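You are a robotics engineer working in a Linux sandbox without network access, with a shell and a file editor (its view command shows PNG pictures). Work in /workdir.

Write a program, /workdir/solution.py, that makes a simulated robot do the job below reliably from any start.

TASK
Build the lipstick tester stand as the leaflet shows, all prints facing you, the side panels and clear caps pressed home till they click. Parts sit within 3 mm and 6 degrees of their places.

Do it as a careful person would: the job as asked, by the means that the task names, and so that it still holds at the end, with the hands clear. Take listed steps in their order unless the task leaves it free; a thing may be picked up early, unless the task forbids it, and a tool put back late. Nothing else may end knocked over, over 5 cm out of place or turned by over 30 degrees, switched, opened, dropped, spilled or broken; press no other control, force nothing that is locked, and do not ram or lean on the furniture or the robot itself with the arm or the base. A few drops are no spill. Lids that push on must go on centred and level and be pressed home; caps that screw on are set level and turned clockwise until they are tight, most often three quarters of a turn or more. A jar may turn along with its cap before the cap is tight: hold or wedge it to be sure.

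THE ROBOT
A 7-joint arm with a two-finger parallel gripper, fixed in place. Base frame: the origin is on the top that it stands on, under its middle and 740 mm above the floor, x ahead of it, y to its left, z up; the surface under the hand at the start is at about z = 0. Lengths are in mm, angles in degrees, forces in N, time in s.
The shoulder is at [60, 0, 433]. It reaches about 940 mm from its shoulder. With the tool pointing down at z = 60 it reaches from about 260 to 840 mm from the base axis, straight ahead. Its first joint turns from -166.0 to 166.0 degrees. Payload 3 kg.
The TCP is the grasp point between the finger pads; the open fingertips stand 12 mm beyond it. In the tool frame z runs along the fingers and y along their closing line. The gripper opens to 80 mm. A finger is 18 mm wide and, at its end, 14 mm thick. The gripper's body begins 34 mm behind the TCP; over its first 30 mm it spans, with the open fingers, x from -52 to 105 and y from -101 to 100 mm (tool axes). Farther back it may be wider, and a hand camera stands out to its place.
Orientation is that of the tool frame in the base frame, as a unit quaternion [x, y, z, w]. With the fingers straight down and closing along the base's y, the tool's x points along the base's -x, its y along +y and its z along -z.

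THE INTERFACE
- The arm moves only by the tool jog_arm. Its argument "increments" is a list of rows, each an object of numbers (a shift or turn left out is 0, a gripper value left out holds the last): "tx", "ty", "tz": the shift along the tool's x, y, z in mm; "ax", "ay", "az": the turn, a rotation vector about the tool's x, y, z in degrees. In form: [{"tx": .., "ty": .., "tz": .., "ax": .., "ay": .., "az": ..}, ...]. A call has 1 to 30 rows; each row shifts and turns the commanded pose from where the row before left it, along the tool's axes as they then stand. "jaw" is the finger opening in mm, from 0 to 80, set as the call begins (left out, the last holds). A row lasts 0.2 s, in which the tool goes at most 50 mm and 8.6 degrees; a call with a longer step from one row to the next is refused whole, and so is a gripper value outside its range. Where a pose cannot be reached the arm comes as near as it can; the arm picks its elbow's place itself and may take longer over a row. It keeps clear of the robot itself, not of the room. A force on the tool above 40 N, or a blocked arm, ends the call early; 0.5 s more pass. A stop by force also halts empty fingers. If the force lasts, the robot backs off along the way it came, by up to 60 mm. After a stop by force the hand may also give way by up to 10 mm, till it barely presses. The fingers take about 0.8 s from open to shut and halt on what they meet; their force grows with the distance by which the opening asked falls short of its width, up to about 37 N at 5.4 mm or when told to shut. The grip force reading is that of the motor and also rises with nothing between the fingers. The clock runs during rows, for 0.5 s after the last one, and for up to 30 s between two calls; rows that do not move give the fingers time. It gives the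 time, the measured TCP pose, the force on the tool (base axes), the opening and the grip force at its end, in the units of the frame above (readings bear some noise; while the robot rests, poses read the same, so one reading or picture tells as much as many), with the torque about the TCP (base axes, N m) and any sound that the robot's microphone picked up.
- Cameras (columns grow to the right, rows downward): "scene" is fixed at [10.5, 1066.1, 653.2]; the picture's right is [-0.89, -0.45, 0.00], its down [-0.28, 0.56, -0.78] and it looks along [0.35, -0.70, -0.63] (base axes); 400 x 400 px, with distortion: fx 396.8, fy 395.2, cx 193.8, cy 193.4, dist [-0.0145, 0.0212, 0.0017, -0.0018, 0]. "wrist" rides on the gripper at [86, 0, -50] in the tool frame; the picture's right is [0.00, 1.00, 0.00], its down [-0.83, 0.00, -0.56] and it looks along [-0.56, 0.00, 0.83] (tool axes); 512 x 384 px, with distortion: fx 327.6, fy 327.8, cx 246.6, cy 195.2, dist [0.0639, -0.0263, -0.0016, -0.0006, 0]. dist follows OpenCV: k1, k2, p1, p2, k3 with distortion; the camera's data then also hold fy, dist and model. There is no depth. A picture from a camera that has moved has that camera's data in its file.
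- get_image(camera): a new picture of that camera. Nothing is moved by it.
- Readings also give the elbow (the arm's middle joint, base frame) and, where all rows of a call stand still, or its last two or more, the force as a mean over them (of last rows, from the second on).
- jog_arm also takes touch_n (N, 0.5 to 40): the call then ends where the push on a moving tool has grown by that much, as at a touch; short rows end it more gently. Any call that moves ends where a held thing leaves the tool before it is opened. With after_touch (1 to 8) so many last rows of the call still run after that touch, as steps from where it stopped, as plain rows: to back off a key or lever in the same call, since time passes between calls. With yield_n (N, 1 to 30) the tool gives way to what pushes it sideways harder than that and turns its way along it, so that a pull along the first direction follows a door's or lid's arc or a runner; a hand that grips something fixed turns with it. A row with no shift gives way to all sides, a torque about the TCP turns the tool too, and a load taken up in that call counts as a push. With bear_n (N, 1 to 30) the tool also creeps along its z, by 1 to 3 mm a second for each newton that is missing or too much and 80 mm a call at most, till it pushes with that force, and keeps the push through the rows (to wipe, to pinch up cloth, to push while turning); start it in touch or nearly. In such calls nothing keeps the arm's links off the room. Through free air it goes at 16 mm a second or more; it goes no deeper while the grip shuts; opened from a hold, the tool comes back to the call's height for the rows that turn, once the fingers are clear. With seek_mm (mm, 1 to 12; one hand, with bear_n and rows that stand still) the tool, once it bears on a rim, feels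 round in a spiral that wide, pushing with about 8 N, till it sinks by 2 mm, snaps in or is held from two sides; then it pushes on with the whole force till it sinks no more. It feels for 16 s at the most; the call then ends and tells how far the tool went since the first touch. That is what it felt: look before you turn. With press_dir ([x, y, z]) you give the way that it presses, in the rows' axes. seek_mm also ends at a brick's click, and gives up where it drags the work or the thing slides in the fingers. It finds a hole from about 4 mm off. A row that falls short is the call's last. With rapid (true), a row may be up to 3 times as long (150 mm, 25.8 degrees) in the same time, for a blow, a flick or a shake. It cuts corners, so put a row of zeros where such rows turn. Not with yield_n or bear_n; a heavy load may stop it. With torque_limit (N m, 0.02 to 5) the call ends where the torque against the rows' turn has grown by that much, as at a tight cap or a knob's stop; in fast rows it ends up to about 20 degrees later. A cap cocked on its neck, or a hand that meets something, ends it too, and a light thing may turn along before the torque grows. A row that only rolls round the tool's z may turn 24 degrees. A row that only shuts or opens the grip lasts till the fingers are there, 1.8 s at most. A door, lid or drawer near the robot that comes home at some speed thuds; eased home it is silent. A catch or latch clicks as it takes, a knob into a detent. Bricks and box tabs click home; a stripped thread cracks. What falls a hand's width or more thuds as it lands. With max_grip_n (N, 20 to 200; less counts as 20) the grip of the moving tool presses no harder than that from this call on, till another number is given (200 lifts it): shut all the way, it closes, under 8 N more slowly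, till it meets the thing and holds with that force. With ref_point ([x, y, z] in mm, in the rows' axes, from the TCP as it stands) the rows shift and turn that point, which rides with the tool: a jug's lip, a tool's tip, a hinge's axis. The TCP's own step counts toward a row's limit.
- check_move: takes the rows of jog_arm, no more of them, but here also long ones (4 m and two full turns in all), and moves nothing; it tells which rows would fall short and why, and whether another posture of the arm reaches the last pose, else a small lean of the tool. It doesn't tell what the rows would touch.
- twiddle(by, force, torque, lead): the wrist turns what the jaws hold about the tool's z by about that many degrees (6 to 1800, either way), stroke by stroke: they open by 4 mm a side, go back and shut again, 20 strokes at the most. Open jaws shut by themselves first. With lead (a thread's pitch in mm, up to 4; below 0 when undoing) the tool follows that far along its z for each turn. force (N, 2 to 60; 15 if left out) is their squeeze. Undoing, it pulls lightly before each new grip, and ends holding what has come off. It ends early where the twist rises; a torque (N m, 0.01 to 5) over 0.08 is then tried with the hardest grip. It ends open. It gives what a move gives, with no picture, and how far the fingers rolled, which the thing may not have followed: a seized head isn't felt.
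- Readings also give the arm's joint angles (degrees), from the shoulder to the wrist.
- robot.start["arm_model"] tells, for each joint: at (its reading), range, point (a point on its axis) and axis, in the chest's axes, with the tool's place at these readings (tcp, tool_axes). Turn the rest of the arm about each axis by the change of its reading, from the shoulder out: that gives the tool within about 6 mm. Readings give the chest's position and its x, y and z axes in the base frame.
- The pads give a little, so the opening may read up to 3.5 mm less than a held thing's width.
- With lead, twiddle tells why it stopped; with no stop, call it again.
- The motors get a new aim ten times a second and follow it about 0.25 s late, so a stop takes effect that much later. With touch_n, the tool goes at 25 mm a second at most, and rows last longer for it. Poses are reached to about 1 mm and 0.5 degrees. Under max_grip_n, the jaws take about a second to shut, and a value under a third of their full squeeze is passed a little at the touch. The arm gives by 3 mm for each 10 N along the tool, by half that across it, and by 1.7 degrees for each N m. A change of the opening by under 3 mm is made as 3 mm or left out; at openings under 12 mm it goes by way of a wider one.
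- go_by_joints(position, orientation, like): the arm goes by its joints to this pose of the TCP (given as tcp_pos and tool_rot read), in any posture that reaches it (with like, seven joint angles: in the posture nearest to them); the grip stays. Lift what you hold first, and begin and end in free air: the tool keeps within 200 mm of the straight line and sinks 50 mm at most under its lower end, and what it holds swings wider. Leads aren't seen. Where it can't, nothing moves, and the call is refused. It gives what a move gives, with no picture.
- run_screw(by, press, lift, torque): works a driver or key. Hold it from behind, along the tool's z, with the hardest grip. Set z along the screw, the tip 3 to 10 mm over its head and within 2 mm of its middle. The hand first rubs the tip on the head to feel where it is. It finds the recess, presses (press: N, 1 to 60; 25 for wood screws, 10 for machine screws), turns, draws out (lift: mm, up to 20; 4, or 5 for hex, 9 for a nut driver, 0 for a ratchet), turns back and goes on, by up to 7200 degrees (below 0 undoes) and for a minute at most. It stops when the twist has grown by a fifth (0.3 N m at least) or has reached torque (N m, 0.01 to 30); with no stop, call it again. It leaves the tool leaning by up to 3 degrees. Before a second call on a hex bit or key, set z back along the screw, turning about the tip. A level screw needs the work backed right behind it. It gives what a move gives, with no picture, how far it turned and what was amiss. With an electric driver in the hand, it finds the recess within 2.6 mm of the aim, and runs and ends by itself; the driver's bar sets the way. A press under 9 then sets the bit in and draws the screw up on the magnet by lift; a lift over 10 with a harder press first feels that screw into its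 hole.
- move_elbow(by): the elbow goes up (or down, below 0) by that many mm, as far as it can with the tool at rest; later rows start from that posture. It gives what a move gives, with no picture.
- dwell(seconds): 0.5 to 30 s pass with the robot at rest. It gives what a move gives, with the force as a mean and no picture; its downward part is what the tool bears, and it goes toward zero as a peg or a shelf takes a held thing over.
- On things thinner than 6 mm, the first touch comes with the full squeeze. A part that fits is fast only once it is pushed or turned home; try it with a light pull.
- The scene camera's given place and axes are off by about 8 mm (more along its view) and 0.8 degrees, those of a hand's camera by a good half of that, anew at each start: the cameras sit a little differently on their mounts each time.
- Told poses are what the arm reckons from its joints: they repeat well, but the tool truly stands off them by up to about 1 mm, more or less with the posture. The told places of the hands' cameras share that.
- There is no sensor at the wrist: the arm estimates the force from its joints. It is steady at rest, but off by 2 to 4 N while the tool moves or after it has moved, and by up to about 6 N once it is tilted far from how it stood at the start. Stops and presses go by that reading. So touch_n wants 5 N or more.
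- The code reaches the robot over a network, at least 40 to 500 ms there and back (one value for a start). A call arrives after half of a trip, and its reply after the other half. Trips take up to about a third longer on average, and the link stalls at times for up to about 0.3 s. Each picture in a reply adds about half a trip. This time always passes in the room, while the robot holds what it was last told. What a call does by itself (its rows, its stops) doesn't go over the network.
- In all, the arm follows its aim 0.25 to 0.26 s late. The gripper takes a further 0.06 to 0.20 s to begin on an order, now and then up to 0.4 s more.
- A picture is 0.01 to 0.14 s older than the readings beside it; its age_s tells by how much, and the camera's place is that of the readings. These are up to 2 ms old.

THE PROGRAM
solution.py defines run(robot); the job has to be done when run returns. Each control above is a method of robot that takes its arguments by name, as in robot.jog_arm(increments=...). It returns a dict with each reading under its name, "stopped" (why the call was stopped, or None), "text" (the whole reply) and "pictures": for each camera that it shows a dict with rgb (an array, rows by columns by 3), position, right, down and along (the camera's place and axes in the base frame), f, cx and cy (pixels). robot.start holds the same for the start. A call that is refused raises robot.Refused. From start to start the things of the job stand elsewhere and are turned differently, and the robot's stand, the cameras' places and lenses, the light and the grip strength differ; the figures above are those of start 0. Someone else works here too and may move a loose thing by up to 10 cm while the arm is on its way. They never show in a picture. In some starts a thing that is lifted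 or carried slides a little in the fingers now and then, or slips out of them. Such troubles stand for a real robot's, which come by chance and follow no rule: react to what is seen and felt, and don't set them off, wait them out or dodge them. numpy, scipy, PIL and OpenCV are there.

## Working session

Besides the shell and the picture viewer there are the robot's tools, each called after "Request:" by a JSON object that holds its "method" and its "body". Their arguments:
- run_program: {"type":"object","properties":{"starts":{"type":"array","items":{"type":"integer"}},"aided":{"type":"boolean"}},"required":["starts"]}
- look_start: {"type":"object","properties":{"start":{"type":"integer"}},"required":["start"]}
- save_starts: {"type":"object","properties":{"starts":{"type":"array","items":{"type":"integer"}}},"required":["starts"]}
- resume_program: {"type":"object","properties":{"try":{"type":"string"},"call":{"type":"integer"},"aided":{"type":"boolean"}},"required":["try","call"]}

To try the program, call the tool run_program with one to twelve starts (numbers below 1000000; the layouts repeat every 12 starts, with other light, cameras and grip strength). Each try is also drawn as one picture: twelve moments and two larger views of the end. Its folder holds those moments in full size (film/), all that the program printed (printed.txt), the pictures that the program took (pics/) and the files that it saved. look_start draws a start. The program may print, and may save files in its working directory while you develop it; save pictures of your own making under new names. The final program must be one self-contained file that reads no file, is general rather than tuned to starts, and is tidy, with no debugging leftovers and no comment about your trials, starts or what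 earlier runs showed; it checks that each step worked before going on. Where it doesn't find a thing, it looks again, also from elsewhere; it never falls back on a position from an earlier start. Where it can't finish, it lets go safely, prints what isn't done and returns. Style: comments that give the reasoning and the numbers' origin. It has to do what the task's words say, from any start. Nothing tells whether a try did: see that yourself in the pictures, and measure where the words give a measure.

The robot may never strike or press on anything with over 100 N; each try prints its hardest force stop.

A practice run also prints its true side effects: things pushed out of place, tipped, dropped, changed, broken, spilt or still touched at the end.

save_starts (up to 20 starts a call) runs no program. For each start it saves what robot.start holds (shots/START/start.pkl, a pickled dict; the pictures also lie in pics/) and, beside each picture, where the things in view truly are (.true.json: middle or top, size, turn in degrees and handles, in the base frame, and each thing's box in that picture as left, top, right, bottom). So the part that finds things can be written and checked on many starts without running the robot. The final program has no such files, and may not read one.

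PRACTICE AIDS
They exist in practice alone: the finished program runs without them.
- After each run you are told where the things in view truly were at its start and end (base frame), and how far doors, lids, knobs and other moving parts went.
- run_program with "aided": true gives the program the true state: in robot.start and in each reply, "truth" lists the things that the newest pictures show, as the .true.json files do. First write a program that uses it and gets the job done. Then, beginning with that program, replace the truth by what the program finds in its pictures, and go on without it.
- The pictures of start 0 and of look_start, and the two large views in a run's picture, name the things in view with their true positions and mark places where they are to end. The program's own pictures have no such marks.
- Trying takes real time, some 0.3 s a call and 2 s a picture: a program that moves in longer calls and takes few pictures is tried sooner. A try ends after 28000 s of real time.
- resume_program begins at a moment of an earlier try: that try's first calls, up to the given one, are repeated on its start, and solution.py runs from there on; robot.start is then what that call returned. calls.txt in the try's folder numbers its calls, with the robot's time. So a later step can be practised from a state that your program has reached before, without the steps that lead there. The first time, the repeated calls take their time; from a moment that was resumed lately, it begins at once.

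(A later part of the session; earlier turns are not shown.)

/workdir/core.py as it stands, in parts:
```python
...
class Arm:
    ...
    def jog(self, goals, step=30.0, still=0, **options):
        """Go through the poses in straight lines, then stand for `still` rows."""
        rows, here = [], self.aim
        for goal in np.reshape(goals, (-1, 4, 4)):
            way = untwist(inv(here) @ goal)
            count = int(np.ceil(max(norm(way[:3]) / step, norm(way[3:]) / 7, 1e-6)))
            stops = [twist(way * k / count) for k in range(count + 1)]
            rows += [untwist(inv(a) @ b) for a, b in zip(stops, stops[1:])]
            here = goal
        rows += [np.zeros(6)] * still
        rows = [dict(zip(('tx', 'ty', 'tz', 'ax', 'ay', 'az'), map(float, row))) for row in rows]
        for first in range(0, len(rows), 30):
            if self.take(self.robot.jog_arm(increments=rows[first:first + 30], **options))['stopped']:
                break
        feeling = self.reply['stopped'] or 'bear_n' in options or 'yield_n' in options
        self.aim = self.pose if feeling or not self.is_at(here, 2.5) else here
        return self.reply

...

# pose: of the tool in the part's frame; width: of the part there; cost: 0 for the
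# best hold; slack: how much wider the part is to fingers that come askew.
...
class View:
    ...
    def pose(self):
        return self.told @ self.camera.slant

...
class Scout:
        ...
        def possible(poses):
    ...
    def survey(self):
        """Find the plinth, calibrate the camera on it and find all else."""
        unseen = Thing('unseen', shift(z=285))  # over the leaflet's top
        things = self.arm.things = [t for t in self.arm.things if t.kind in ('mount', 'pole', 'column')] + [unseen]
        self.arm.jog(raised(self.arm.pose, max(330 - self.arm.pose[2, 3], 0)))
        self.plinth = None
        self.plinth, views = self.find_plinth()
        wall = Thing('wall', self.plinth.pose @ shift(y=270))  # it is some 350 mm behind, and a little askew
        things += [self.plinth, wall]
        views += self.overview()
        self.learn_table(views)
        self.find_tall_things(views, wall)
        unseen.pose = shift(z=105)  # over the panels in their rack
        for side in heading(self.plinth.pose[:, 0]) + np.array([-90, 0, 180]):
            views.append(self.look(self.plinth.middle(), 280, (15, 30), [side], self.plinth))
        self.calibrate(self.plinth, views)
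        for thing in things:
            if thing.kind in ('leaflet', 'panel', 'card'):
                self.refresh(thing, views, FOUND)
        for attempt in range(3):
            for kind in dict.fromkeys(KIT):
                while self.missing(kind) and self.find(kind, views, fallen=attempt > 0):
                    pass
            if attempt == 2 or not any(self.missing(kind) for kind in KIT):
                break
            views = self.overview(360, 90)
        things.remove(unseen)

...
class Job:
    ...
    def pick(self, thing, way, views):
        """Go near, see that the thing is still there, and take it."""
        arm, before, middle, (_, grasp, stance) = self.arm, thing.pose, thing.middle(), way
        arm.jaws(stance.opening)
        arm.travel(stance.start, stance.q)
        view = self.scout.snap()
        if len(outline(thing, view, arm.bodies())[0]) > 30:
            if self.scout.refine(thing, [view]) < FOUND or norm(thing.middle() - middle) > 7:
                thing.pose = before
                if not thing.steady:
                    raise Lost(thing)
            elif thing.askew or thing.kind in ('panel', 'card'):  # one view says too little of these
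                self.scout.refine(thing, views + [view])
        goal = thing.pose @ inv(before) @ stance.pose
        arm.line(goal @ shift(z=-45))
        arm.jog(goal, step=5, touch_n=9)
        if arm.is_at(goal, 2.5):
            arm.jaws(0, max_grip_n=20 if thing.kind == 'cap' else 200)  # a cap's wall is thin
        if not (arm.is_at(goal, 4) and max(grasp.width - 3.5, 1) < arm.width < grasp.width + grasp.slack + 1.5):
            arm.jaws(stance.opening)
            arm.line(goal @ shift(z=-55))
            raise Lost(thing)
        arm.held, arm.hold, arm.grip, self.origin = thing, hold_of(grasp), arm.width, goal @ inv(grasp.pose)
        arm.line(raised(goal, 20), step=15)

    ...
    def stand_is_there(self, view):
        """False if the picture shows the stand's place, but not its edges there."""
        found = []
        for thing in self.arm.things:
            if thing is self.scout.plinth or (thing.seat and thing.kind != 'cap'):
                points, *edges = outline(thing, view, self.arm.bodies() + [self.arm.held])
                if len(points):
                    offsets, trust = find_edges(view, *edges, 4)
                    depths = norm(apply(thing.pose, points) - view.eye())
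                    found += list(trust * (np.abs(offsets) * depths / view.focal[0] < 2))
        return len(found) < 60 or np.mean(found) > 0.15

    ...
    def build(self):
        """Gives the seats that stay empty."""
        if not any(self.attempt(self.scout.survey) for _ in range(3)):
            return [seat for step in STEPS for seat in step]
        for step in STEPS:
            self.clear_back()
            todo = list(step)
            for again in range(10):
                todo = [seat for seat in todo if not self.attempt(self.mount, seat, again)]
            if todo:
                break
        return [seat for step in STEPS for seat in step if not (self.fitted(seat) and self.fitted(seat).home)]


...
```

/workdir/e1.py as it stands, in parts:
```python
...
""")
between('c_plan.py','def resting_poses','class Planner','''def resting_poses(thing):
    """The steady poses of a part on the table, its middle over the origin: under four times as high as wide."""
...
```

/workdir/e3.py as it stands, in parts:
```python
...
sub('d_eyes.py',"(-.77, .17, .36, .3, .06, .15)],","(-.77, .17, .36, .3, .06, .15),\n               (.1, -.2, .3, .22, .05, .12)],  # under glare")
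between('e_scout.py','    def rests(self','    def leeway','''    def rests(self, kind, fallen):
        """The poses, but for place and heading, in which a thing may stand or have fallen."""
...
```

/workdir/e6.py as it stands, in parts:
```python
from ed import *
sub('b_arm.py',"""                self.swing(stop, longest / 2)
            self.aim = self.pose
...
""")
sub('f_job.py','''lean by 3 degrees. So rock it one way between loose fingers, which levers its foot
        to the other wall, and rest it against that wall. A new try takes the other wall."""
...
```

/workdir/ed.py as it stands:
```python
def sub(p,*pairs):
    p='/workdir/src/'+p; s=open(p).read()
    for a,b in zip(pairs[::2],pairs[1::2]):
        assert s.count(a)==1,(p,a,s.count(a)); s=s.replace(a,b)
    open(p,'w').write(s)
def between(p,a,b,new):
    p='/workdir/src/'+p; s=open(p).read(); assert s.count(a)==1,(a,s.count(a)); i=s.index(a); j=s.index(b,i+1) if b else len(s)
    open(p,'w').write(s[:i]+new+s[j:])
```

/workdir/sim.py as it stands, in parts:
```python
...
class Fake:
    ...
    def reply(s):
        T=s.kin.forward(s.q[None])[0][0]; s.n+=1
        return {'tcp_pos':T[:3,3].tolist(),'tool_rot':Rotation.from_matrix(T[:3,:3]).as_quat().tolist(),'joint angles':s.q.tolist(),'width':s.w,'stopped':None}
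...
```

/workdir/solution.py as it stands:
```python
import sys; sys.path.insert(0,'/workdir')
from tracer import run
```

```bash
cd /workdir; cat > /tmp/e.py <<'E'
from ed import *
sub('b_arm.py',"""        feeling = self.reply['stopped'] or 'bear_n' in options or 'yield_n' in options
""","""        feeling = self.reply['stopped'] or 'bear_n' in options
""",'''        """Go through the poses in straight lines, then stand for `still` rows."""''',
'''        """Go through the poses in straight lines, then stand for `still` rows. A row
        may have 50 mm and 8.6 degrees, and a call 30 rows."""''')
sub('e_scout.py',"max(330 - self.arm.pose[2, 3], 0)))","max(330 - self.arm.pose[2, 3], 0)))  # the fingertips over it too",
"# over the leaflet's top","# the leaflet's top is 270 mm up")
sub('c_plan.py','''# pose: of the tool in the part's frame;''','''# Costs add up lean, lack of room and strain on the joints: under 9 is easy, over 25 barely possible.
# pose: of the tool in the part's frame;''')
sub('f_job.py','''        """Go near, see that the thing is still there, and take it."""''','''        """Go near, see that the thing is still there, and take it. The opening
        then has to be its width, less the 3.5 mm that the pads may give."""''',
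'''        """Gives the seats that stay empty."""''','''        """Take the steps in order, each only once the one before is done. Gives the seats that stay empty."""''',
'''        """False if the picture shows the stand's place, but not its edges there."""''','''        """False if the picture shows the stand's place, but no more edges within 2 mm of it than chance gives."""''')
E
PYTHONPATH=. python /tmp/e.py; sh build.sh; python - <<'E'
import ast,re,collections
src=open('/workdir/core.py').read(); t=ast.parse(src)
words=collections.Counter(re.findall(r'\w+',src))
names=set()
for n in ast.walk(t):
    if isinstance(n,(ast.FunctionDef,ast.ClassDef)): names.add(n.name)
    if isinstance(n,ast.Attribute) and isinstance(n.ctx,ast.Store): names.add(n.attr)
    if isinstance(n,ast.alias): names.add(n.asname or n.name)
for n in t.body:
    if isinstance(n,ast.Assign):
        for x in ast.walk(n.targets[0]):
            if isinstance(x,ast.Name): names.add(x.id)
print([n for n in names if words[n]<2])
for f in ast.walk(t):
    if isinstance(f,ast.FunctionDef):
        st={x.id for x in ast.walk(f) if isinstance(x,ast.Name) and isinstance(x.ctx,ast.Store)}|{a.arg for a in f.args.args}
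        ld={x.id for x in ast.walk(f) if isinstance(x,ast.Name) and isinstance(x.ctx,ast.Load)}
        if st-ld-{'_','self'}: print(f.name,st-ld)
attrs_ld={n.attr for n in ast.walk(t) if isinstance(n,ast.Attribute) and isinstance(n.ctx,ast.Load)}
print({n.attr for n in ast.walk(t) if isinstance(n,ast.Attribute) and isinstance(n.ctx,ast.Store)}-attrs_ld)
E
awk 'length>120' core.py; grep -n -i "trial\|start [0-9]\|open(\|debug\|truth\|print(" core.py; wc core.py; cp core.py solution.py; cp core.py core_final1.py
```

```text
['run']
set()
1208:            trials = moves @ poses[:, None]
1209:            scores = self.score(trials.reshape(-1, 4, 4)).reshape(len(poses), tries)
1210:            poses = trials[np.arange(len(poses)), scores.argmax(1)]
1934:            print(f'Looking again: {lost}.')
1938:            print(f'Trying again: {trouble}.')
1970:    print('Not done: ' + ', '.join(seat.kind for seat in left) if left else 'The stand is built.')
  1970  13199 103282 core.py
```

Request:
{"method": "run_program", "body": {"starts": [80,81,82,83,84,85,86,87]}}

```text
start 80: the program ran to its end; ended at 1108 s after 695 calls; force stops 0; side effects: none; picture: runs/056_start80/film.png
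truly, at the start (base frame, mm): lipstick stand plinth middle [574.0, 61.0, 10.0], turned -132.0 degrees; white tier bar middle [348.0, 247.0, 9.0], turned -64.0 degrees; ruby tester lipstick middle [799.0, 150.0, 38.0], turned -147.0 degrees; coral tester lipstick middle [873.0, 215.0, 38.0], turned 163.0 degrees; peony tester lipstick middle [735.0, 74.0, 38.0], turned -136.0 degrees; grey tier bar middle [244.0, 83.0, 9.0], turned 34.0 degrees; violet tester lipstick middle [437.0, 108.0, 38.0], turned -81.0 degrees; cocoa tester lipstick middle [498.0, 392.0, 38.0], turned 115.0 degrees; sand tester lipstick middle [520.0, 222.0, 38.0], turned 37.0 degrees; header card middle [406.0, -155.0, 104.0], turned -139.0 degrees; applicator pot middle [496.0, -224.0, 27.0], turned -2.0 degrees; stepped side panel middle [366.0, -48.0, 58.0], turned -139.0 degrees; stepped side panel middle [306.0, -101.0, 58.0], turned -139.0 degrees; clear lipstick cap middle [499.0, 160.0, 11.0], turned -117.0 degrees; clear lipstick cap middle [730.0, 271.0, 27.0], turned -135.0 degrees; clear lipstick cap middle [553.0, 296.0, 11.0], turned 154.0 degrees
truly, at the end (base frame, mm): lipstick stand plinth middle [574.0, 61.0, 10.0], turned -132.0 degrees; white tier bar middle [564.0, 109.0, 43.0], turned -132.0 degrees; ruby tester lipstick middle [601.0, 150.0, 76.0], turned -79.0 degrees; coral tester lipstick middle [564.0, 109.0, 76.0], turned 116.0 degrees; peony tester lipstick middle [528.0, 69.0, 76.0], turned 53.0 degrees; grey tier bar middle [606.0, 72.0, 79.0], turned -132.0 degrees; violet tester lipstick middle [643.0, 112.0, 112.0], turned -167.0 degrees; cocoa tester lipstick middle [606.0, 72.0, 112.0], turned 89.0 degrees; sand tester lipstick middle [570.0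, 31.0, 112.0], turned 23.0 degrees; header card middle [639.0, 41.0, 106.0], turned -132.0 degrees; applicator pot middle [480.0, -4.0, 37.0], turned -123.0 degrees; stepped side panel middle [521.0, 20.0, 50.0], turned -132.0 degrees; stepped side panel middle [648.0, 161.0, 50.0], turned -132.0 degrees; clear lipstick cap middle [643.0, 112.0, 132.0], turned 32.0 degrees; clear lipstick cap middle [570.0, 31.0, 132.0], turned -156.0 degrees; clear lipstick cap middle [606.0, 72.0, 132.0], turned -42.0 degrees
Trying again: the card does not sit well.
The stand is built.

start 81: the program ran to its end; ended at 1064 s after 660 calls; force stops 0; side effects: none; picture: runs/056_start81/film.png
truly, at the start (base frame, mm): lipstick stand plinth middle [447.0, -331.0, 10.0], turned 180.0 degrees; white tier bar middle [418.0, -118.0, 9.0], turned 178.0 degrees; ruby tester lipstick middle [693.0, -38.0, 38.0], turned 80.0 degrees; coral tester lipstick middle [622.0, -156.0, 38.0], turned -180.0 degrees; peony tester lipstick middle [467.0, -28.0, 38.0], turned -63.0 degrees; grey tier bar middle [396.0, -199.0, 9.0], turned 173.0 degrees; violet tester lipstick middle [551.0, -179.0, 38.0], turned -73.0 degrees; cocoa tester lipstick middle [603.0, -204.0, 38.0], turned -25.0 degrees; sand tester lipstick middle [689.0, -405.0, 38.0], turned -99.0 degrees; header card middle [138.0, -390.0, 104.0], turned 179.0 degrees; applicator pot middle [261.0, -25.0, 27.0], turned -179.0 degrees; stepped side panel middle [180.0, -284.0, 58.0], turned 179.0 degrees; stepped side panel middle [100.0, -282.0, 58.0], turned 179.0 degrees; clear lipstick cap middle [815.0, -264.0, 11.0], turned -125.0 degrees; clear lipstick cap middle [567.0, -444.0, 11.0],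 turned 7.0 degrees; clear lipstick cap middle [629.0, -391.0, 11.0], turned -32.0 degrees
truly, at the end (base frame, mm): lipstick stand plinth middle [445.0, -330.0, 10.0], turned -179.0 degrees; white tier bar middle [473.0, -290.0, 43.0], turned -179.0 degrees; ruby tester lipstick middle [528.0, -290.0, 76.0], turned -177.0 degrees; coral tester lipstick middle [473.0, -291.0, 76.0], turned -58.0 degrees; peony tester lipstick middle [418.0, -292.0, 76.0], turned 81.0 degrees; grey tier bar middle [473.0, -346.0, 79.0], turned -179.0 degrees; violet tester lipstick middle [528.0, -346.0, 112.0], turned -80.0 degrees; cocoa tester lipstick middle [473.0, -347.0, 112.0], turned -10.0 degrees; sand tester lipstick middle [419.0, -347.0, 112.0], turned -40.0 degrees; header card middle [474.0, -392.0, 106.0], turned -179.0 degrees; applicator pot middle [333.0, -306.0, 37.0], turned 10.0 degrees; stepped side panel middle [378.0, -320.0, 50.0], turned -179.0 degrees; stepped side panel middle [568.0, -316.0, 50.0], turned -179.0 degrees; clear lipstick cap middle [418.0, -292.0, 96.0], turned 93.0 degrees; clear lipstick cap middle [473.0, -347.0, 132.0], turned -88.0 degrees; clear lipstick cap middle [419.0, -347.0, 132.0], turned -119.0 degrees
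Trying again: the card does not sit well.
The stand is built.

start 82: the program ran to its end; ended at 1281 s after 763 calls; force stops 0; side effects: none; picture: runs/056_start82/film.png
truly, at the start (base frame, mm): lipstick stand plinth middle [501.0, -29.0, 10.0], turned -137.0 degrees; white tier bar middle [233.0, 122.0, 9.0], turned -128.0 degrees; ruby tester lipstick middle [734.0, 120.0, 38.0], turned 172.0 degrees; coral tester lipstick middle [476.0, 179.0, 38.0], turned 65.0 degrees; peony tester lipstick middle [635.0, -49.0, 38.0], turned -54.0 degrees; grey tier bar middle [419.0, 49.0, 9.0], turned -133.0 degrees; violet tester lipstick middle [511.0, 211.0, 38.0], turned 90.0 degrees; cocoa tester lipstick middle [563.0, 351.0, 38.0], turned 93.0 degrees; sand tester lipstick middle [824.0, 88.0, 38.0], turned 85.0 degrees; header card middle [354.0, -259.0, 104.0], turned -126.0 degrees; applicator pot middle [254.0, -8.0, 27.0], turned -150.0 degrees; stepped side panel middle [291.0, -164.0, 58.0], turned -126.0 degrees; stepped side panel middle [244.0, -229.0, 58.0], turned -126.0 degrees; clear lipstick cap middle [688.0, 64.0, 11.0], turned -144.0 degrees; clear lipstick cap middle [644.0, 418.0, 11.0], turned -169.0 degrees; clear lipstick cap middle [372.0, 252.0, 11.0], turned 46.0 degrees
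truly, at the end (base frame, mm): lipstick stand plinth middle [501.0, -29.0, 10.0], turned -137.0 degrees; white tier bar middle [494.0, 20.0, 43.0], turned -137.0 degrees; ruby tester lipstick middle [535.0, 58.0, 76.0], turned 29.0 degrees; coral tester lipstick middle [495.0, 20.0, 76.0], turned -164.0 degrees; peony tester lipstick middle [454.0, -17.0, 76.0], turned -170.0 degrees; grey tier bar middle [534.0, -21.0, 79.0], turned -137.0 degrees; violet tester lipstick middle [574.0, 16.0, 112.0], turned 75.0 degrees; cocoa tester lipstick middle [534.0, -21.0, 112.0], turned 50.0 degrees; sand tester lipstick middle [494.0, -59.0, 112.0], turned 120.0 degrees; header card middle [564.0, -54.0, 106.0], turned -137.0 degrees; applicator pot middle [401.0, -86.0, 37.0], turned -150.0 degrees; stepped side panel middle [583.0, 65.0, 50.0], turned -137.0 degrees; stepped side panel middle [445.0, -66.0, 50.0], turned -137.0 degrees; clear lipstick cap middle [494.0, -59.0, 132.0], turned -61.0 degrees; clear lipstick cap middle [495.0, 20.0, 96.0], turned 134.0 degrees; clear lipstick cap middle [574.0, 16.0, 132.0], turned 14.0 degrees
Looking again: the cap is not where it should be.
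Looking again: the cap is not where it should be.
Looking again: the cap is not where it should be.
The stand is built.

start 83: the program ran to its end; ended at 1067 s after 676 calls; force stops 0; side effects: none; picture: runs/056_start83/film.png
truly, at the start (base frame, mm): lipstick stand plinth middle [371.0, 341.0, 10.0], turned -88.0 degrees; white tier bar middle [230.0, 285.0, 9.0], turned -98.0 degrees; ruby tester lipstick middle [54.0, 499.0, 38.0], turned -105.0 degrees; coral tester lipstick middle [480.0, 723.0, 38.0], turned -117.0 degrees; peony tester lipstick middle [514.0, 681.0, 38.0], turned -8.0 degrees; grey tier bar middle [89.0, 289.0, 9.0], turned -93.0 degrees; violet tester lipstick middle [445.0, 530.0, 38.0], turned 55.0 degrees; cocoa tester lipstick middle [179.0, 706.0, 38.0], turned -72.0 degrees; sand tester lipstick middle [378.0, 516.0, 38.0], turned 67.0 degrees; header card middle [461.0, 80.0, 104.0], turned -92.0 degrees; applicator pot middle [181.0, 463.0, 27.0], turned -13.0 degrees; stepped side panel middle [355.0, 123.0, 58.0], turned -92.0 degrees; stepped side panel middle [353.0, 43.0, 58.0], turned -92.0 degrees; clear lipstick cap middle [314.0, 695.0, 10.0], turned 91.0 degrees; clear lipstick cap middle [250.0, 438.0, 11.0], turned -160.0 degrees; clear lipstick cap middle [237.0, 714.0, 11.0], turned -54.0 degrees
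truly, at the end (base frame, mm): lipstick stand plinth middle [371.0, 341.0, 10.0], turned -88.0 degrees; white tier bar middle [331.0, 369.0, 43.0], turned -88.0 degrees; ruby tester lipstick middle [329.0, 424.0, 76.0], turned -36.0 degrees; coral tester lipstick middle [331.0, 369.0, 76.0], turned -128.0 degrees; peony tester lipstick middle [333.0, 314.0, 76.0], turned -2.0 degrees; grey tier bar middle [387.0, 370.0, 79.0], turned -88.0 degrees; violet tester lipstick middle [385.0, 425.0, 112.0], turned -100.0 degrees; cocoa tester lipstick middle [387.0, 370.0, 112.0], turned -121.0 degrees; sand tester lipstick middle [389.0, 316.0, 112.0], turned 39.0 degrees; header card middle [431.0, 372.0, 106.0], turned -88.0 degrees; applicator pot middle [349.0, 228.0, 37.0], turned -1.0 degrees; stepped side panel middle [362.0, 274.0, 50.0], turned -88.0 degrees; stepped side panel middle [354.0, 464.0, 50.0], turned -88.0 degrees; clear lipstick cap middle [331.0, 369.0, 96.0], turned -178.0 degrees; clear lipstick cap middle [385.0, 425.0, 132.0], turned 62.0 degrees; clear lipstick cap middle [389.0, 316.0, 132.0], turned 1.0 degrees
The stand is built.

start 84: the program ran to its end; ended at 1169 s after 699 calls; force stops 0; side effects: none; picture: runs/056_start84/film.png
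truly, at the start (base frame, mm): lipstick stand plinth middle [381.0, 347.0, 10.0], turned -90.0 degrees; white tier bar middle [198.0, 327.0, 9.0], turned -88.0 degrees; ruby tester lipstick middle [164.0, 555.0, 38.0], turned 131.0 degrees; coral tester lipstick middle [135.0, 652.0, 38.0], turned 151.0 degrees; peony tester lipstick middle [482.0, 523.0, 38.0], turned -24.0 degrees; grey tier bar middle [255.0, 350.0, 9.0], turned -90.0 degrees; violet tester lipstick middle [76.0, 707.0, 38.0], turned 88.0 degrees; cocoa tester lipstick middle [434.0, 535.0, 38.0], turned 35.0 degrees; sand tester lipstick middle [280.0, 711.0, 38.0], turned -133.0 degrees; header card middle [383.0, 53.0, 104.0], turned -91.0 degrees; applicator pot middle [141.0, 489.0, 27.0], turned 25.0 degrees; stepped side panel middle [277.0, 96.0, 58.0], turned -91.0 degrees; stepped side panel middle [275.0, 16.0, 58.0], turned -91.0 degrees; clear lipstick cap middle [130.0, 401.0, 11.0], turned 172.0 degrees; clear lipstick cap middle [482.0, 402.0, 11.0], turned -71.0 degrees; clear lipstick cap middle [534.0, 572.0, 11.0], turned -161.0 degrees
truly, at the end (base frame, mm): lipstick stand plinth middle [381.0, 347.0, 10.0], turned -90.0 degrees; white tier bar middle [341.0, 376.0, 43.0], turned -90.0 degrees; ruby tester lipstick middle [340.0, 431.0, 76.0], turned 116.0 degrees; coral tester lipstick middle [341.0, 376.0, 76.0], turned 141.0 degrees; peony tester lipstick middle [341.0, 321.0, 76.0], turned -178.0 degrees; grey tier bar middle [397.0, 375.0, 79.0], turned -90.0 degrees; violet tester lipstick middle [397.0, 430.0, 112.0], turned 112.0 degrees; cocoa tester lipstick middle [398.0, 375.0, 112.0], turned -38.0 degrees; sand tester lipstick middle [397.0, 321.0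, 112.0], turned -133.0 degrees; header card middle [442.0, 375.0, 106.0], turned -90.0 degrees; applicator pot middle [354.0, 235.0, 37.0], turned -69.0 degrees; stepped side panel middle [369.0, 280.0, 50.0], turned -90.0 degrees; stepped side panel middle [368.0, 470.0, 50.0], turned -90.0 degrees; clear lipstick cap middle [397.0, 430.0, 132.0], turned 74.0 degrees; clear lipstick cap middle [340.0, 431.0, 96.0], turned 75.0 degrees; clear lipstick cap middle [341.0, 376.0, 96.0], turned -150.0 degrees
Looking again: the cap is not where it should be.
The stand is built.

start 85: the program ran to its end; ended at 1224 s after 775 calls; force stops 0; side effects: none; picture: runs/056_start85/film.png
truly, at the start (base frame, mm): lipstick stand plinth middle [585.0, 46.0, 10.0], turned -135.0 degrees; white tier bar middle [383.0, 232.0, 9.0], turned -18.0 degrees; ruby tester lipstick middle [594.0, 228.0, 38.0], turned 79.0 degrees; coral tester lipstick middle [700.0, -1.0, 38.0], turned -9.0 degrees; peony tester lipstick middle [836.0, 217.0, 38.0], turned -93.0 degrees; grey tier bar middle [480.0, 122.0, 9.0], turned -135.0 degrees; violet tester lipstick middle [457.0, 391.0, 38.0], turned -144.0 degrees; cocoa tester lipstick middle [492.0, 297.0, 38.0], turned -35.0 degrees; sand tester lipstick middle [885.0, 266.0, 38.0], turned -69.0 degrees; header card middle [394.0, -154.0, 104.0], turned -136.0 degrees; applicator pot middle [316.0, 126.0, 27.0], turned 100.0 degrees; stepped side panel middle [350.0, -49.0, 58.0], turned -136.0 degrees; stepped side panel middle [292.0, -104.0, 58.0], turned -136.0 degrees; clear lipstick cap middle [548.0, 260.0, 11.0], turned 43.0 degrees; clear lipstick cap middle [505.0, 451.0, 11.0], turned -152.0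 degrees; clear lipstick cap middle [579.0, 436.0, 11.0], turned -147.0 degrees
truly, at the end (base frame, mm): lipstick stand plinth middle [585.0, 46.0, 10.0], turned -135.0 degrees; white tier bar middle [577.0, 95.0, 43.0], turned -135.0 degrees; ruby tester lipstick middle [617.0, 134.0, 76.0], turned 17.0 degrees; coral tester lipstick middle [578.0, 95.0, 76.0], turned -21.0 degrees; peony tester lipstick middle [539.0, 56.0, 76.0], turned -130.0 degrees; grey tier bar middle [617.0, 55.0, 79.0], turned -135.0 degrees; violet tester lipstick middle [657.0, 93.0, 112.0], turned -4.0 degrees; cocoa tester lipstick middle [618.0, 55.0, 112.0], turned 103.0 degrees; sand tester lipstick middle [579.0, 16.0, 112.0], turned -36.0 degrees; header card middle [649.0, 23.0, 106.0], turned -135.0 degrees; applicator pot middle [487.0, -14.0, 37.0], turned -66.0 degrees; stepped side panel middle [530.0, 7.0, 50.0], turned -135.0 degrees; stepped side panel middle [664.0, 142.0, 50.0], turned -135.0 degrees; clear lipstick cap middle [618.0, 55.0, 132.0], turned -46.0 degrees; clear lipstick cap middle [579.0, 16.0, 132.0], turned -62.0 degrees; clear lipstick cap middle [617.0, 134.0, 96.0], turned 44.0 degrees
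Looking again: the card is not where it should be.
Trying again: the card is not to be seen.
The stand is built.

start 86: the program ran to its end; ended at 1231 s after 781 calls; force stops 0; side effects: none; picture: runs/056_start86/film.png
truly, at the start (base frame, mm): lipstick stand plinth middle [597.0, 91.0, 10.0], turned -141.0 degrees; white tier bar middle [460.0, 253.0, 9.0], turned -132.0 degrees; ruby tester lipstick middle [469.0, 470.0, 38.0], turned 7.0 degrees; coral tester lipstick middle [890.0, 231.0, 38.0], turned -159.0 degrees; peony tester lipstick middle [796.0, 230.0, 38.0], turned -130.0 degrees; grey tier bar middle [525.0, 202.0, 9.0], turned -130.0 degrees; violet tester lipstick middle [840.0, 272.0, 38.0], turned 134.0 degrees; cocoa tester lipstick middle [803.0, 179.0, 38.0], turned 31.0 degrees; sand tester lipstick middle [398.0, 313.0, 38.0], turned -55.0 degrees; header card middle [431.0, -134.0, 104.0], turned -137.0 degrees; applicator pot middle [323.0, 251.0, 27.0], turned 19.0 degrees; stepped side panel middle [388.0, -28.0, 58.0], turned -137.0 degrees; stepped side panel middle [329.0, -82.0, 58.0], turned -137.0 degrees; clear lipstick cap middle [546.0, 507.0, 11.0], turned 82.0 degrees; clear lipstick cap middle [612.0, 320.0, 11.0], turned 153.0 degrees; clear lipstick cap middle [620.0, 526.0, 11.0], turned -122.0 degrees
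truly, at the end (base frame, mm): lipstick stand plinth middle [597.0, 91.0, 10.0], turned -141.0 degrees; white tier bar middle [594.0, 140.0, 43.0], turned -141.0 degrees; ruby tester lipstick middle [637.0, 175.0, 76.0], turned -96.0 degrees; coral tester lipstick middle [594.0, 141.0, 76.0], turned -176.0 degrees; peony tester lipstick middle [552.0, 106.0, 76.0], turned 152.0 degrees; grey tier bar middle [630.0, 96.0, 79.0], turned -141.0 degrees; violet tester lipstick middle [673.0, 131.0, 112.0], turned -44.0 degrees; cocoa tester lipstick middle [630.0, 96.0, 112.0], turned -103.0 degrees; sand tester lipstick middle [588.0, 61.0, 112.0], turned -96.0 degrees; header card middle [658.0, 61.0, 106.0], turned -141.0 degrees; applicator pot middle [493.0, 42.0, 37.0], turned -177.0 degrees; stepped side panel middle [538.0, 58.0, 50.0], turned -141.0 degrees; stepped side panel middle [685.0, 178.0, 50.0], turned -141.0 degrees; clear lipstick cap middle [588.0, 61.0, 132.0], turned -82.0 degrees; clear lipstick cap middle [630.0, 96.0, 132.0], turned -51.0 degrees; clear lipstick cap middle [637.0, 175.0, 96.0], turned 38.0 degrees
Trying again: the card is not to be seen.
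Looking again: the cap is not where it should be.
Looking again: the cap is not where it should be.
The stand is built.

start 87: the program ran to its end; ended at 1164 s after 709 calls; force stops 0; side effects: none; picture: runs/056_start87/film.png
truly, at the start (base frame, mm): lipstick stand plinth middle [349.0, -391.0, 10.0], turned -180.0 degrees; white tier bar middle [331.0, -165.0, 9.0], turned 175.0 degrees; ruby tester lipstick middle [713.0, -215.0, 38.0], turned 89.0 degrees; coral tester lipstick middle [485.0, -237.0, 38.0], turned 149.0 degrees; peony tester lipstick middle [546.0, -178.0, 38.0], turned 90.0 degrees; grey tier bar middle [308.0, -252.0, 9.0], turned 178.0 degrees; violet tester lipstick middle [622.0, -468.0, 38.0], turned -132.0 degrees; cocoa tester lipstick middle [686.0, -534.0, 38.0], turned 87.0 degrees; sand tester lipstick middle [490.0, -123.0, 38.0], turned 171.0 degrees; header card middle [78.0, -364.0, 104.0], turned 179.0 degrees; applicator pot middle [177.0, -100.0, 27.0], turned 20.0 degrees; stepped side panel middle [119.0, -258.0, 58.0], turned 179.0 degrees; stepped side panel middle [39.0, -257.0, 58.0], turned 179.0 degrees; clear lipstick cap middle [732.0, -314.0, 11.0], turned -35.0 degrees; clear lipstick cap middle [541.0, -460.0, 11.0], turned 16.0 degrees; clear lipstick cap middle [613.0, -119.0, 11.0], turned 46.0 degrees
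truly, at the end (base frame, mm): lipstick stand plinth middle [349.0, -391.0, 10.0], turned -180.0 degrees; white tier bar middle [378.0, -351.0, 43.0], turned -180.0 degrees; ruby tester lipstick middle [433.0, -351.0, 76.0], turned -159.0 degrees; coral tester lipstick middle [378.0, -351.0, 76.0], turned -104.0 degrees; peony tester lipstick middle [323.0, -351.0, 76.0], turned -113.0 degrees; grey tier bar middle [378.0, -407.0, 79.0], turned -180.0 degrees; violet tester lipstick middle [433.0, -408.0, 112.0], turned 167.0 degrees; cocoa tester lipstick middle [378.0, -408.0, 112.0], turned -108.0 degrees; sand tester lipstick middle [324.0, -408.0, 112.0], turned -77.0 degrees; header card middle [378.0, -452.0, 106.0], turned -180.0 degrees; applicator pot middle [237.0, -365.0, 37.0], turned 85.0 degrees; stepped side panel middle [283.0, -380.0, 50.0], turned -180.0 degrees; stepped side panel middle [473.0, -378.0, 50.0], turned -179.0 degrees; clear lipstick cap middle [378.0, -351.0, 96.0], turned 45.0 degrees; clear lipstick cap middle [324.0, -408.0, 132.0], turned -120.0 degrees; clear lipstick cap middle [378.0, -408.0, 132.0], turned -89.0 degrees
The stand is built.
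```

```bash
cd /workdir && cmp core.py solution.py && echo same && wc -l solution.py && ls runs | tail -20 && ls runs/056_start85 runs/056_start85/film && ls runs/056_start85/pics | wc -l
```

```text
same
1970 solution.py
054_start304
054_start306
054_start349
054_start397
055_start72
055_start73
055_start74
055_start75
055_start76
055_start77
055_start78
055_start79
056_start80
056_start81
056_start82
056_start83
056_start84
056_start85
056_start86
056_start87
runs/056_start85:
calls.txt
film
film.png
pics
printed.txt
solution.py

runs/056_start85/film:
00_0s.png
01_39s.png
02_94s.png
03_157s.png
04_220s.png
05_307s.png
06_422s.png
07_584s.png
08_758s.png
09_934s.png
10_1091s.png
11_1224s.png
258
```

```bash
cd /workdir && for s in 85 86 82; do echo "== $s"; cat runs/056_start$s/printed.txt | head -60; done
```

```text
== 85
Looking again: the card is not where it should be.
Trying again: the card is not to be seen.
The stand is built.
== 86
Trying again: the card is not to be seen.
Looking again: the cap is not where it should be.
Looking again: the cap is not where it should be.
The stand is built.
== 82
Looking again: the cap is not where it should be.
Looking again: the cap is not where it should be.
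Looking again: the cap is not where it should be.
The stand is built.
```

```bash
cd /workdir && cat > sheet.py <<'EOF'
import sys, glob, os
from PIL import Image, ImageDraw
run=sys.argv[1]; starts=sys.argv[2].split(',')
ims=[]
for s in starts:
    d=f'runs/{run}_start{s}/pics'
    w=sorted(glob.glob(d+'/*wrist.png'))[-1]
    im=Image.open(w).convert('RGB'); ImageDraw.Draw(im).text((5,5),f'{s} {os.path.basename(w)}',fill=(255,0,0))
    ims.append(im)
W,H=ims[0].size
cols=int(sys.argv[3]) if len(sys.argv)>3 else 4
rows=(len(ims)+cols-1)//cols
S=Image.new('RGB',(W*cols,H*rows))
for i,im in enumerate(ims): S.paste(im,((i%cols)*W,(i//cols)*H))
S.save('/tmp/sheet.png')
EOF
python3 sheet.py 056 80,81,82,83,84,85,86,87 3; ls runs/056_start85/pics | tail -8
```

```text
812_wrist.json
812_wrist.png
820_wrist.json
820_wrist.png
830_wrist.json
830_wrist.png
833_wrist.json
833_wrist.png
```

View /tmp/sheet.png

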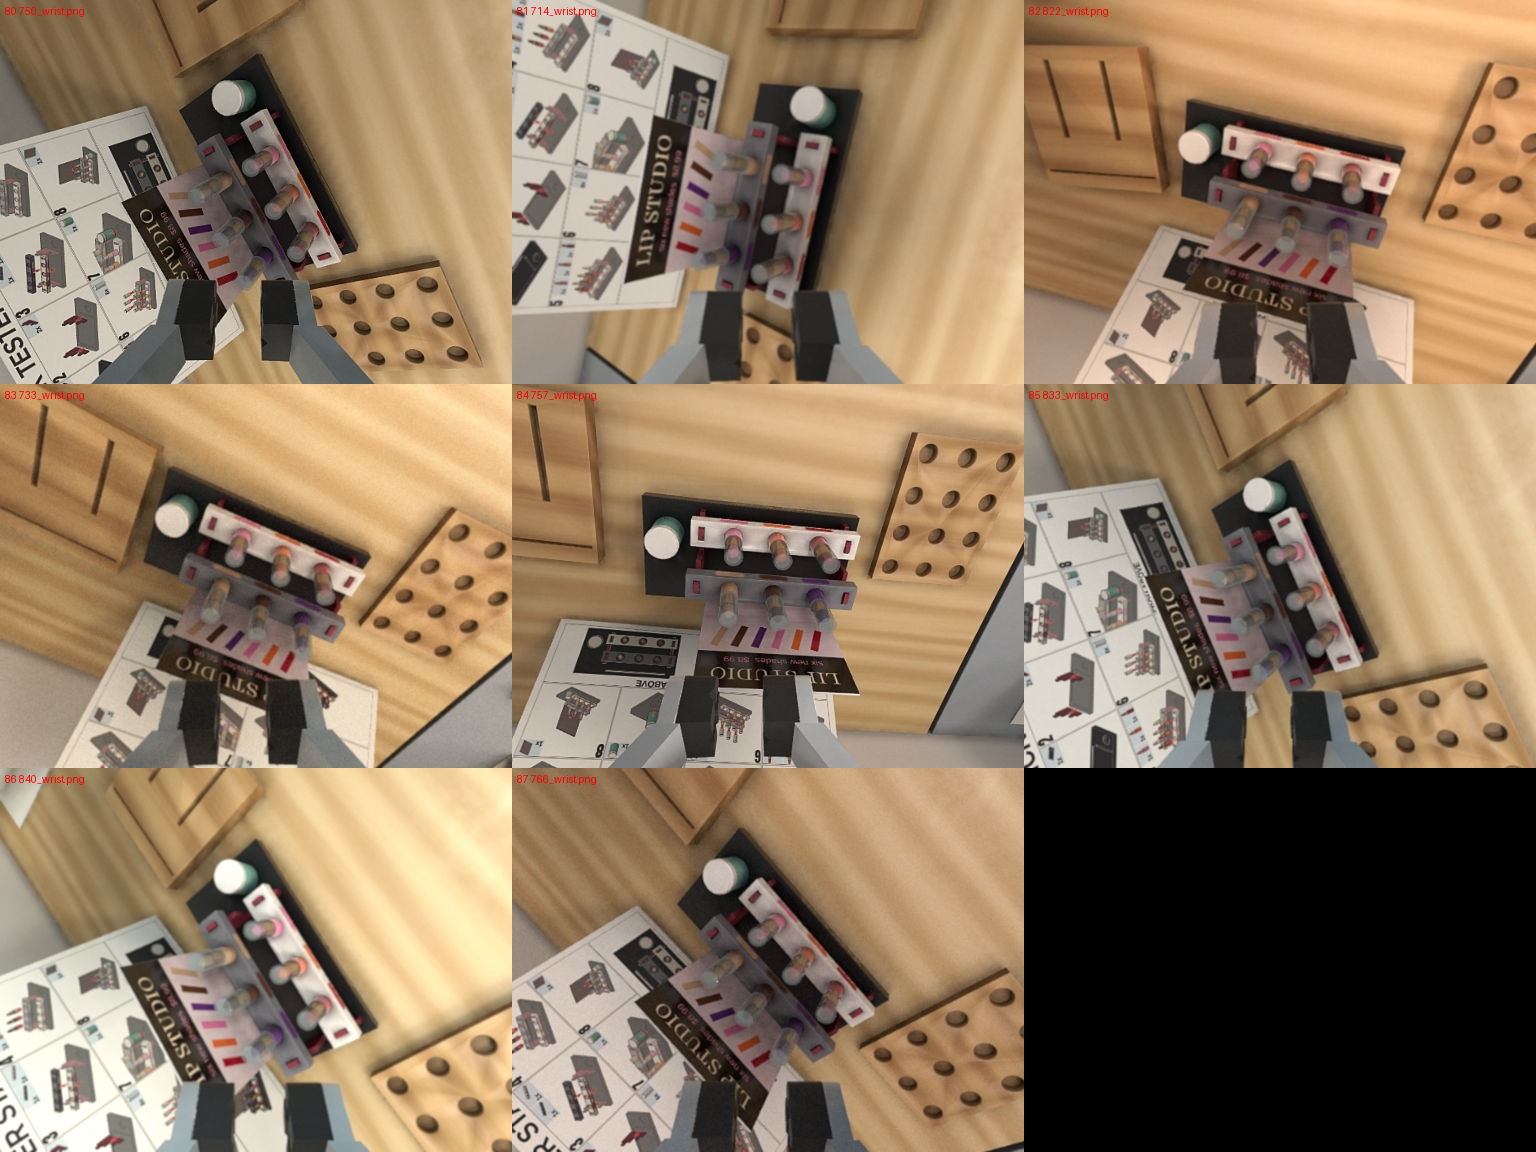

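View /workdir/runs/056_start85/film.png

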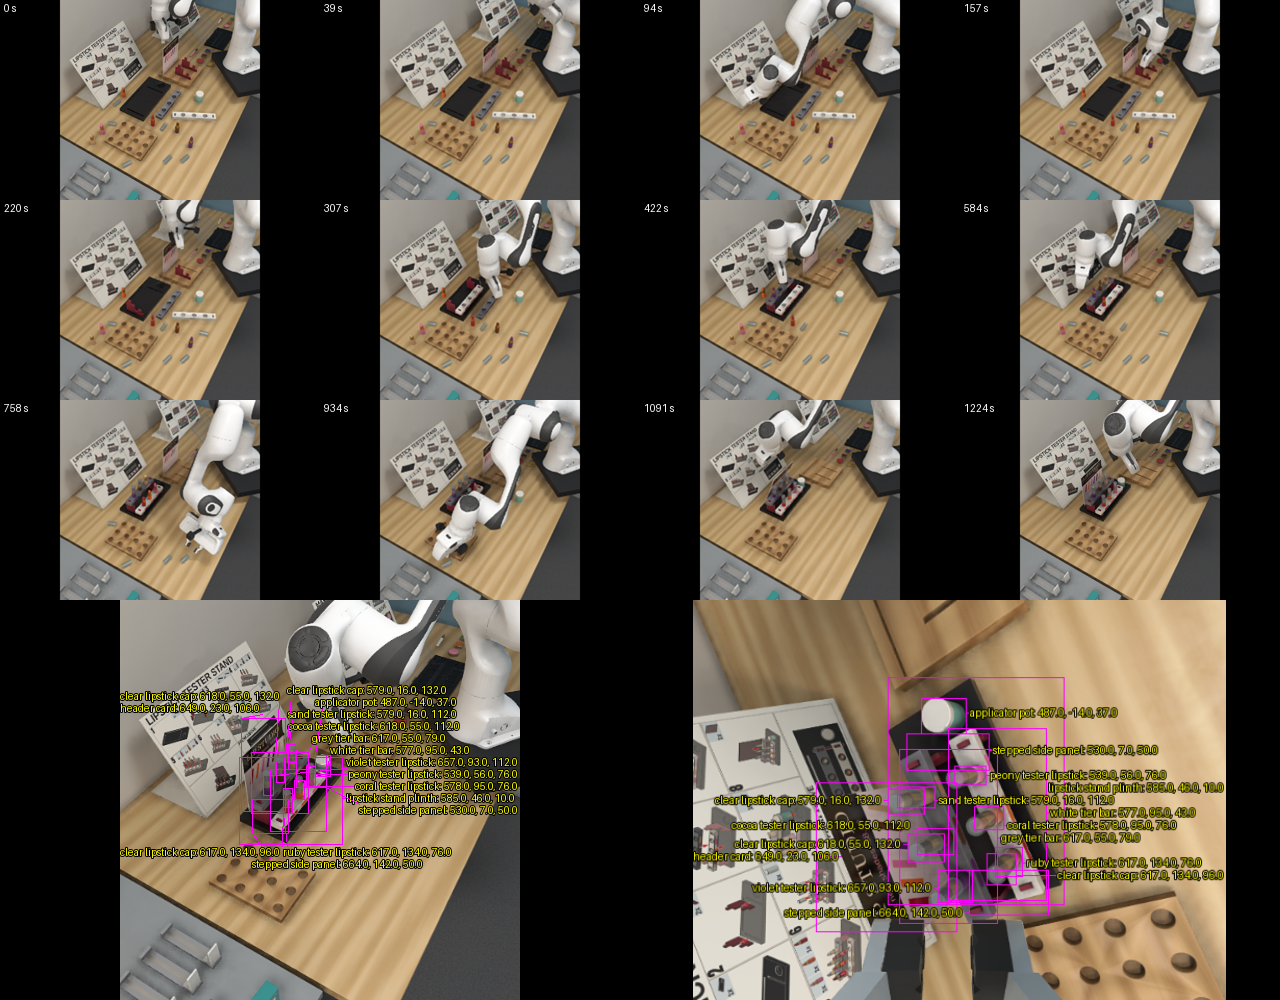

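```bash
cd /workdir && grep -n "card" src/f_job.py | head -100; tail -120 runs/056_start85/calls.txt | cut -c1-170
```

```text
19:    [Seat('card', shift(-28.5, 60, 6), 14, 34)],
60:            elif thing.askew or thing.kind in ('panel', 'card'):  # one view says too little of these
94:    def settle_card(self, goal):
95:        """Let go bolt upright, the card would topple, kick its foot across the slot and
126:        slotted = thing.kind in ('panel', 'card') and rest[2, 2] > 0.99  # back into the rack
164:                    elif seat.kind == 'card':
165:                        self.settle_card(stance.pose)
228:        """If a thing is within the task's 3 mm and 6 degrees of a pose. Only the card
231:        return (norm(thing.middle() - apply(target, thing.height / 2 * Z)) < (2.5 if thing.kind == 'card' else 3)
653 1065.4 s jog_arm
654 1065.5 s get_image
655 1066.5 s jog_arm
656 1069.1 s jog_arm
657 1070.3 s jog_arm
658 1071.3 s jog_arm
659 1073.0 s jog_arm
660 1075.3 s go_by_joints
661 1076.1 s jog_arm
662 1077.8 s go_by_joints
663 1078.6 s jog_arm
664 1078.7 s get_image
665 1081.3 s go_by_joints
666 1082.8 s go_by_joints
667 1083.6 s jog_arm
668 1083.7 s get_image
669 1086.9 s go_by_joints
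670 1088.7 s go_by_joints
671 1090.4 s go_by_joints
672 1091.2 s jog_arm
673 1091.3 s get_image
674 1095.5 s jog_arm
675 1095.5 s get_image
676 1098.8 s go_by_joints
677 1100.5 s go_by_joints
678 1102.2 s go_by_joints
679 1103.0 s jog_arm
680 1103.1 s get_image
681 1106.5 s go_by_joints
682 1108.3 s go_by_joints
683 1109.1 s jog_arm
684 1109.2 s get_image
685 1113.5 s go_by_joints
686 1114.2 s jog_arm
687 1114.3 s get_image
688 1117.4 s go_by_joints
689 1118.2 s jog_arm
690 1118.3 s get_image
691 1120.5 s go_by_joints
692 1121.3 s jog_arm
693 1121.3 s get_image
694 1124.0 s go_by_joints
695 1124.8 s jog_arm
696 1124.9 s get_image
697 1126.9 s go_by_joints
698 1127.7 s jog_arm
699 1127.7 s get_image
700 1129.2 s jog_arm
701 1129.3 s get_image
702 1133.8 s go_by_joints
703 1134.6 s jog_arm
704 1134.7 s get_image
705 1137.9 s go_by_joints
706 1139.9 s go_by_joints
707 1140.7 s jog_arm
708 1140.8 s get_image
709 1142.9 s jog_arm
710 1143.0 s get_image
711 1145.9 s go_by_joints
712 1147.5 s go_by_joints
713 1148.2 s jog_arm
714 1148.3 s get_image
715 1150.3 s go_by_joints
716 1151.7 s go_by_joints
717 1152.5 s jog_arm
718 1152.6 s get_image
719 1155.4 s jog_arm
720 1155.5 s get_image
721 1161.6 s go_by_joints
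722 1162.4 s jog_arm
723 1162.5 s get_image
724 1165.2 s go_by_joints
725 1166.0 s jog_arm
726 1166.1 s get_image
727 1168.7 s go_by_joints
728 1169.5 s jog_arm
729 1169.5 s get_image
730 1172.8 s go_by_joints
731 1174.3 s jog_arm
732 1174.4 s get_image
733 1176.2 s jog_arm
734 1176.3 s get_image
735 1178.2 s go_by_joints
736 1179.0 s jog_arm
737 1179.1 s get_image
738 1183.2 s go_by_joints
739 1185.0 s go_by_joints
740 1185.8 s jog_arm
741 1185.8 s get_image
742 1187.5 s go_by_joints
743 1188.3 s jog_arm
744 1188.4 s get_image
745 1190.1 s go_by_joints
746 1190.9 s jog_arm
747 1191.0 s get_image
748 1192.4 s jog_arm
749 1194.0 s go_by_joints
750 1195.5 s go_by_joints
751 1196.2 s jog_arm
752 1196.3 s get_image
753 1197.3 s jog_arm
754 1199.9 s jog_arm
755 1201.4 s jog_arm
756 1202.4 s jog_arm
757 1203.6 s jog_arm
758 1205.3 s go_by_joints
759 1206.1 s jog_arm
760 1206.2 s get_image
761 1209.9 s jog_arm
762 1210.9 s jog_arm
763 1213.9 s jog_arm
764 1215.1 s jog_arm
765 1216.2 s jog_arm
766 1217.2 s jog_arm
767 1218.9 s go_by_joints
768 1219.7 s jog_arm
769 1219.7 s get_image
770 1222.6 s go_by_joints
771 1223.3 s jog_arm
772 1223.4 s get_image
```

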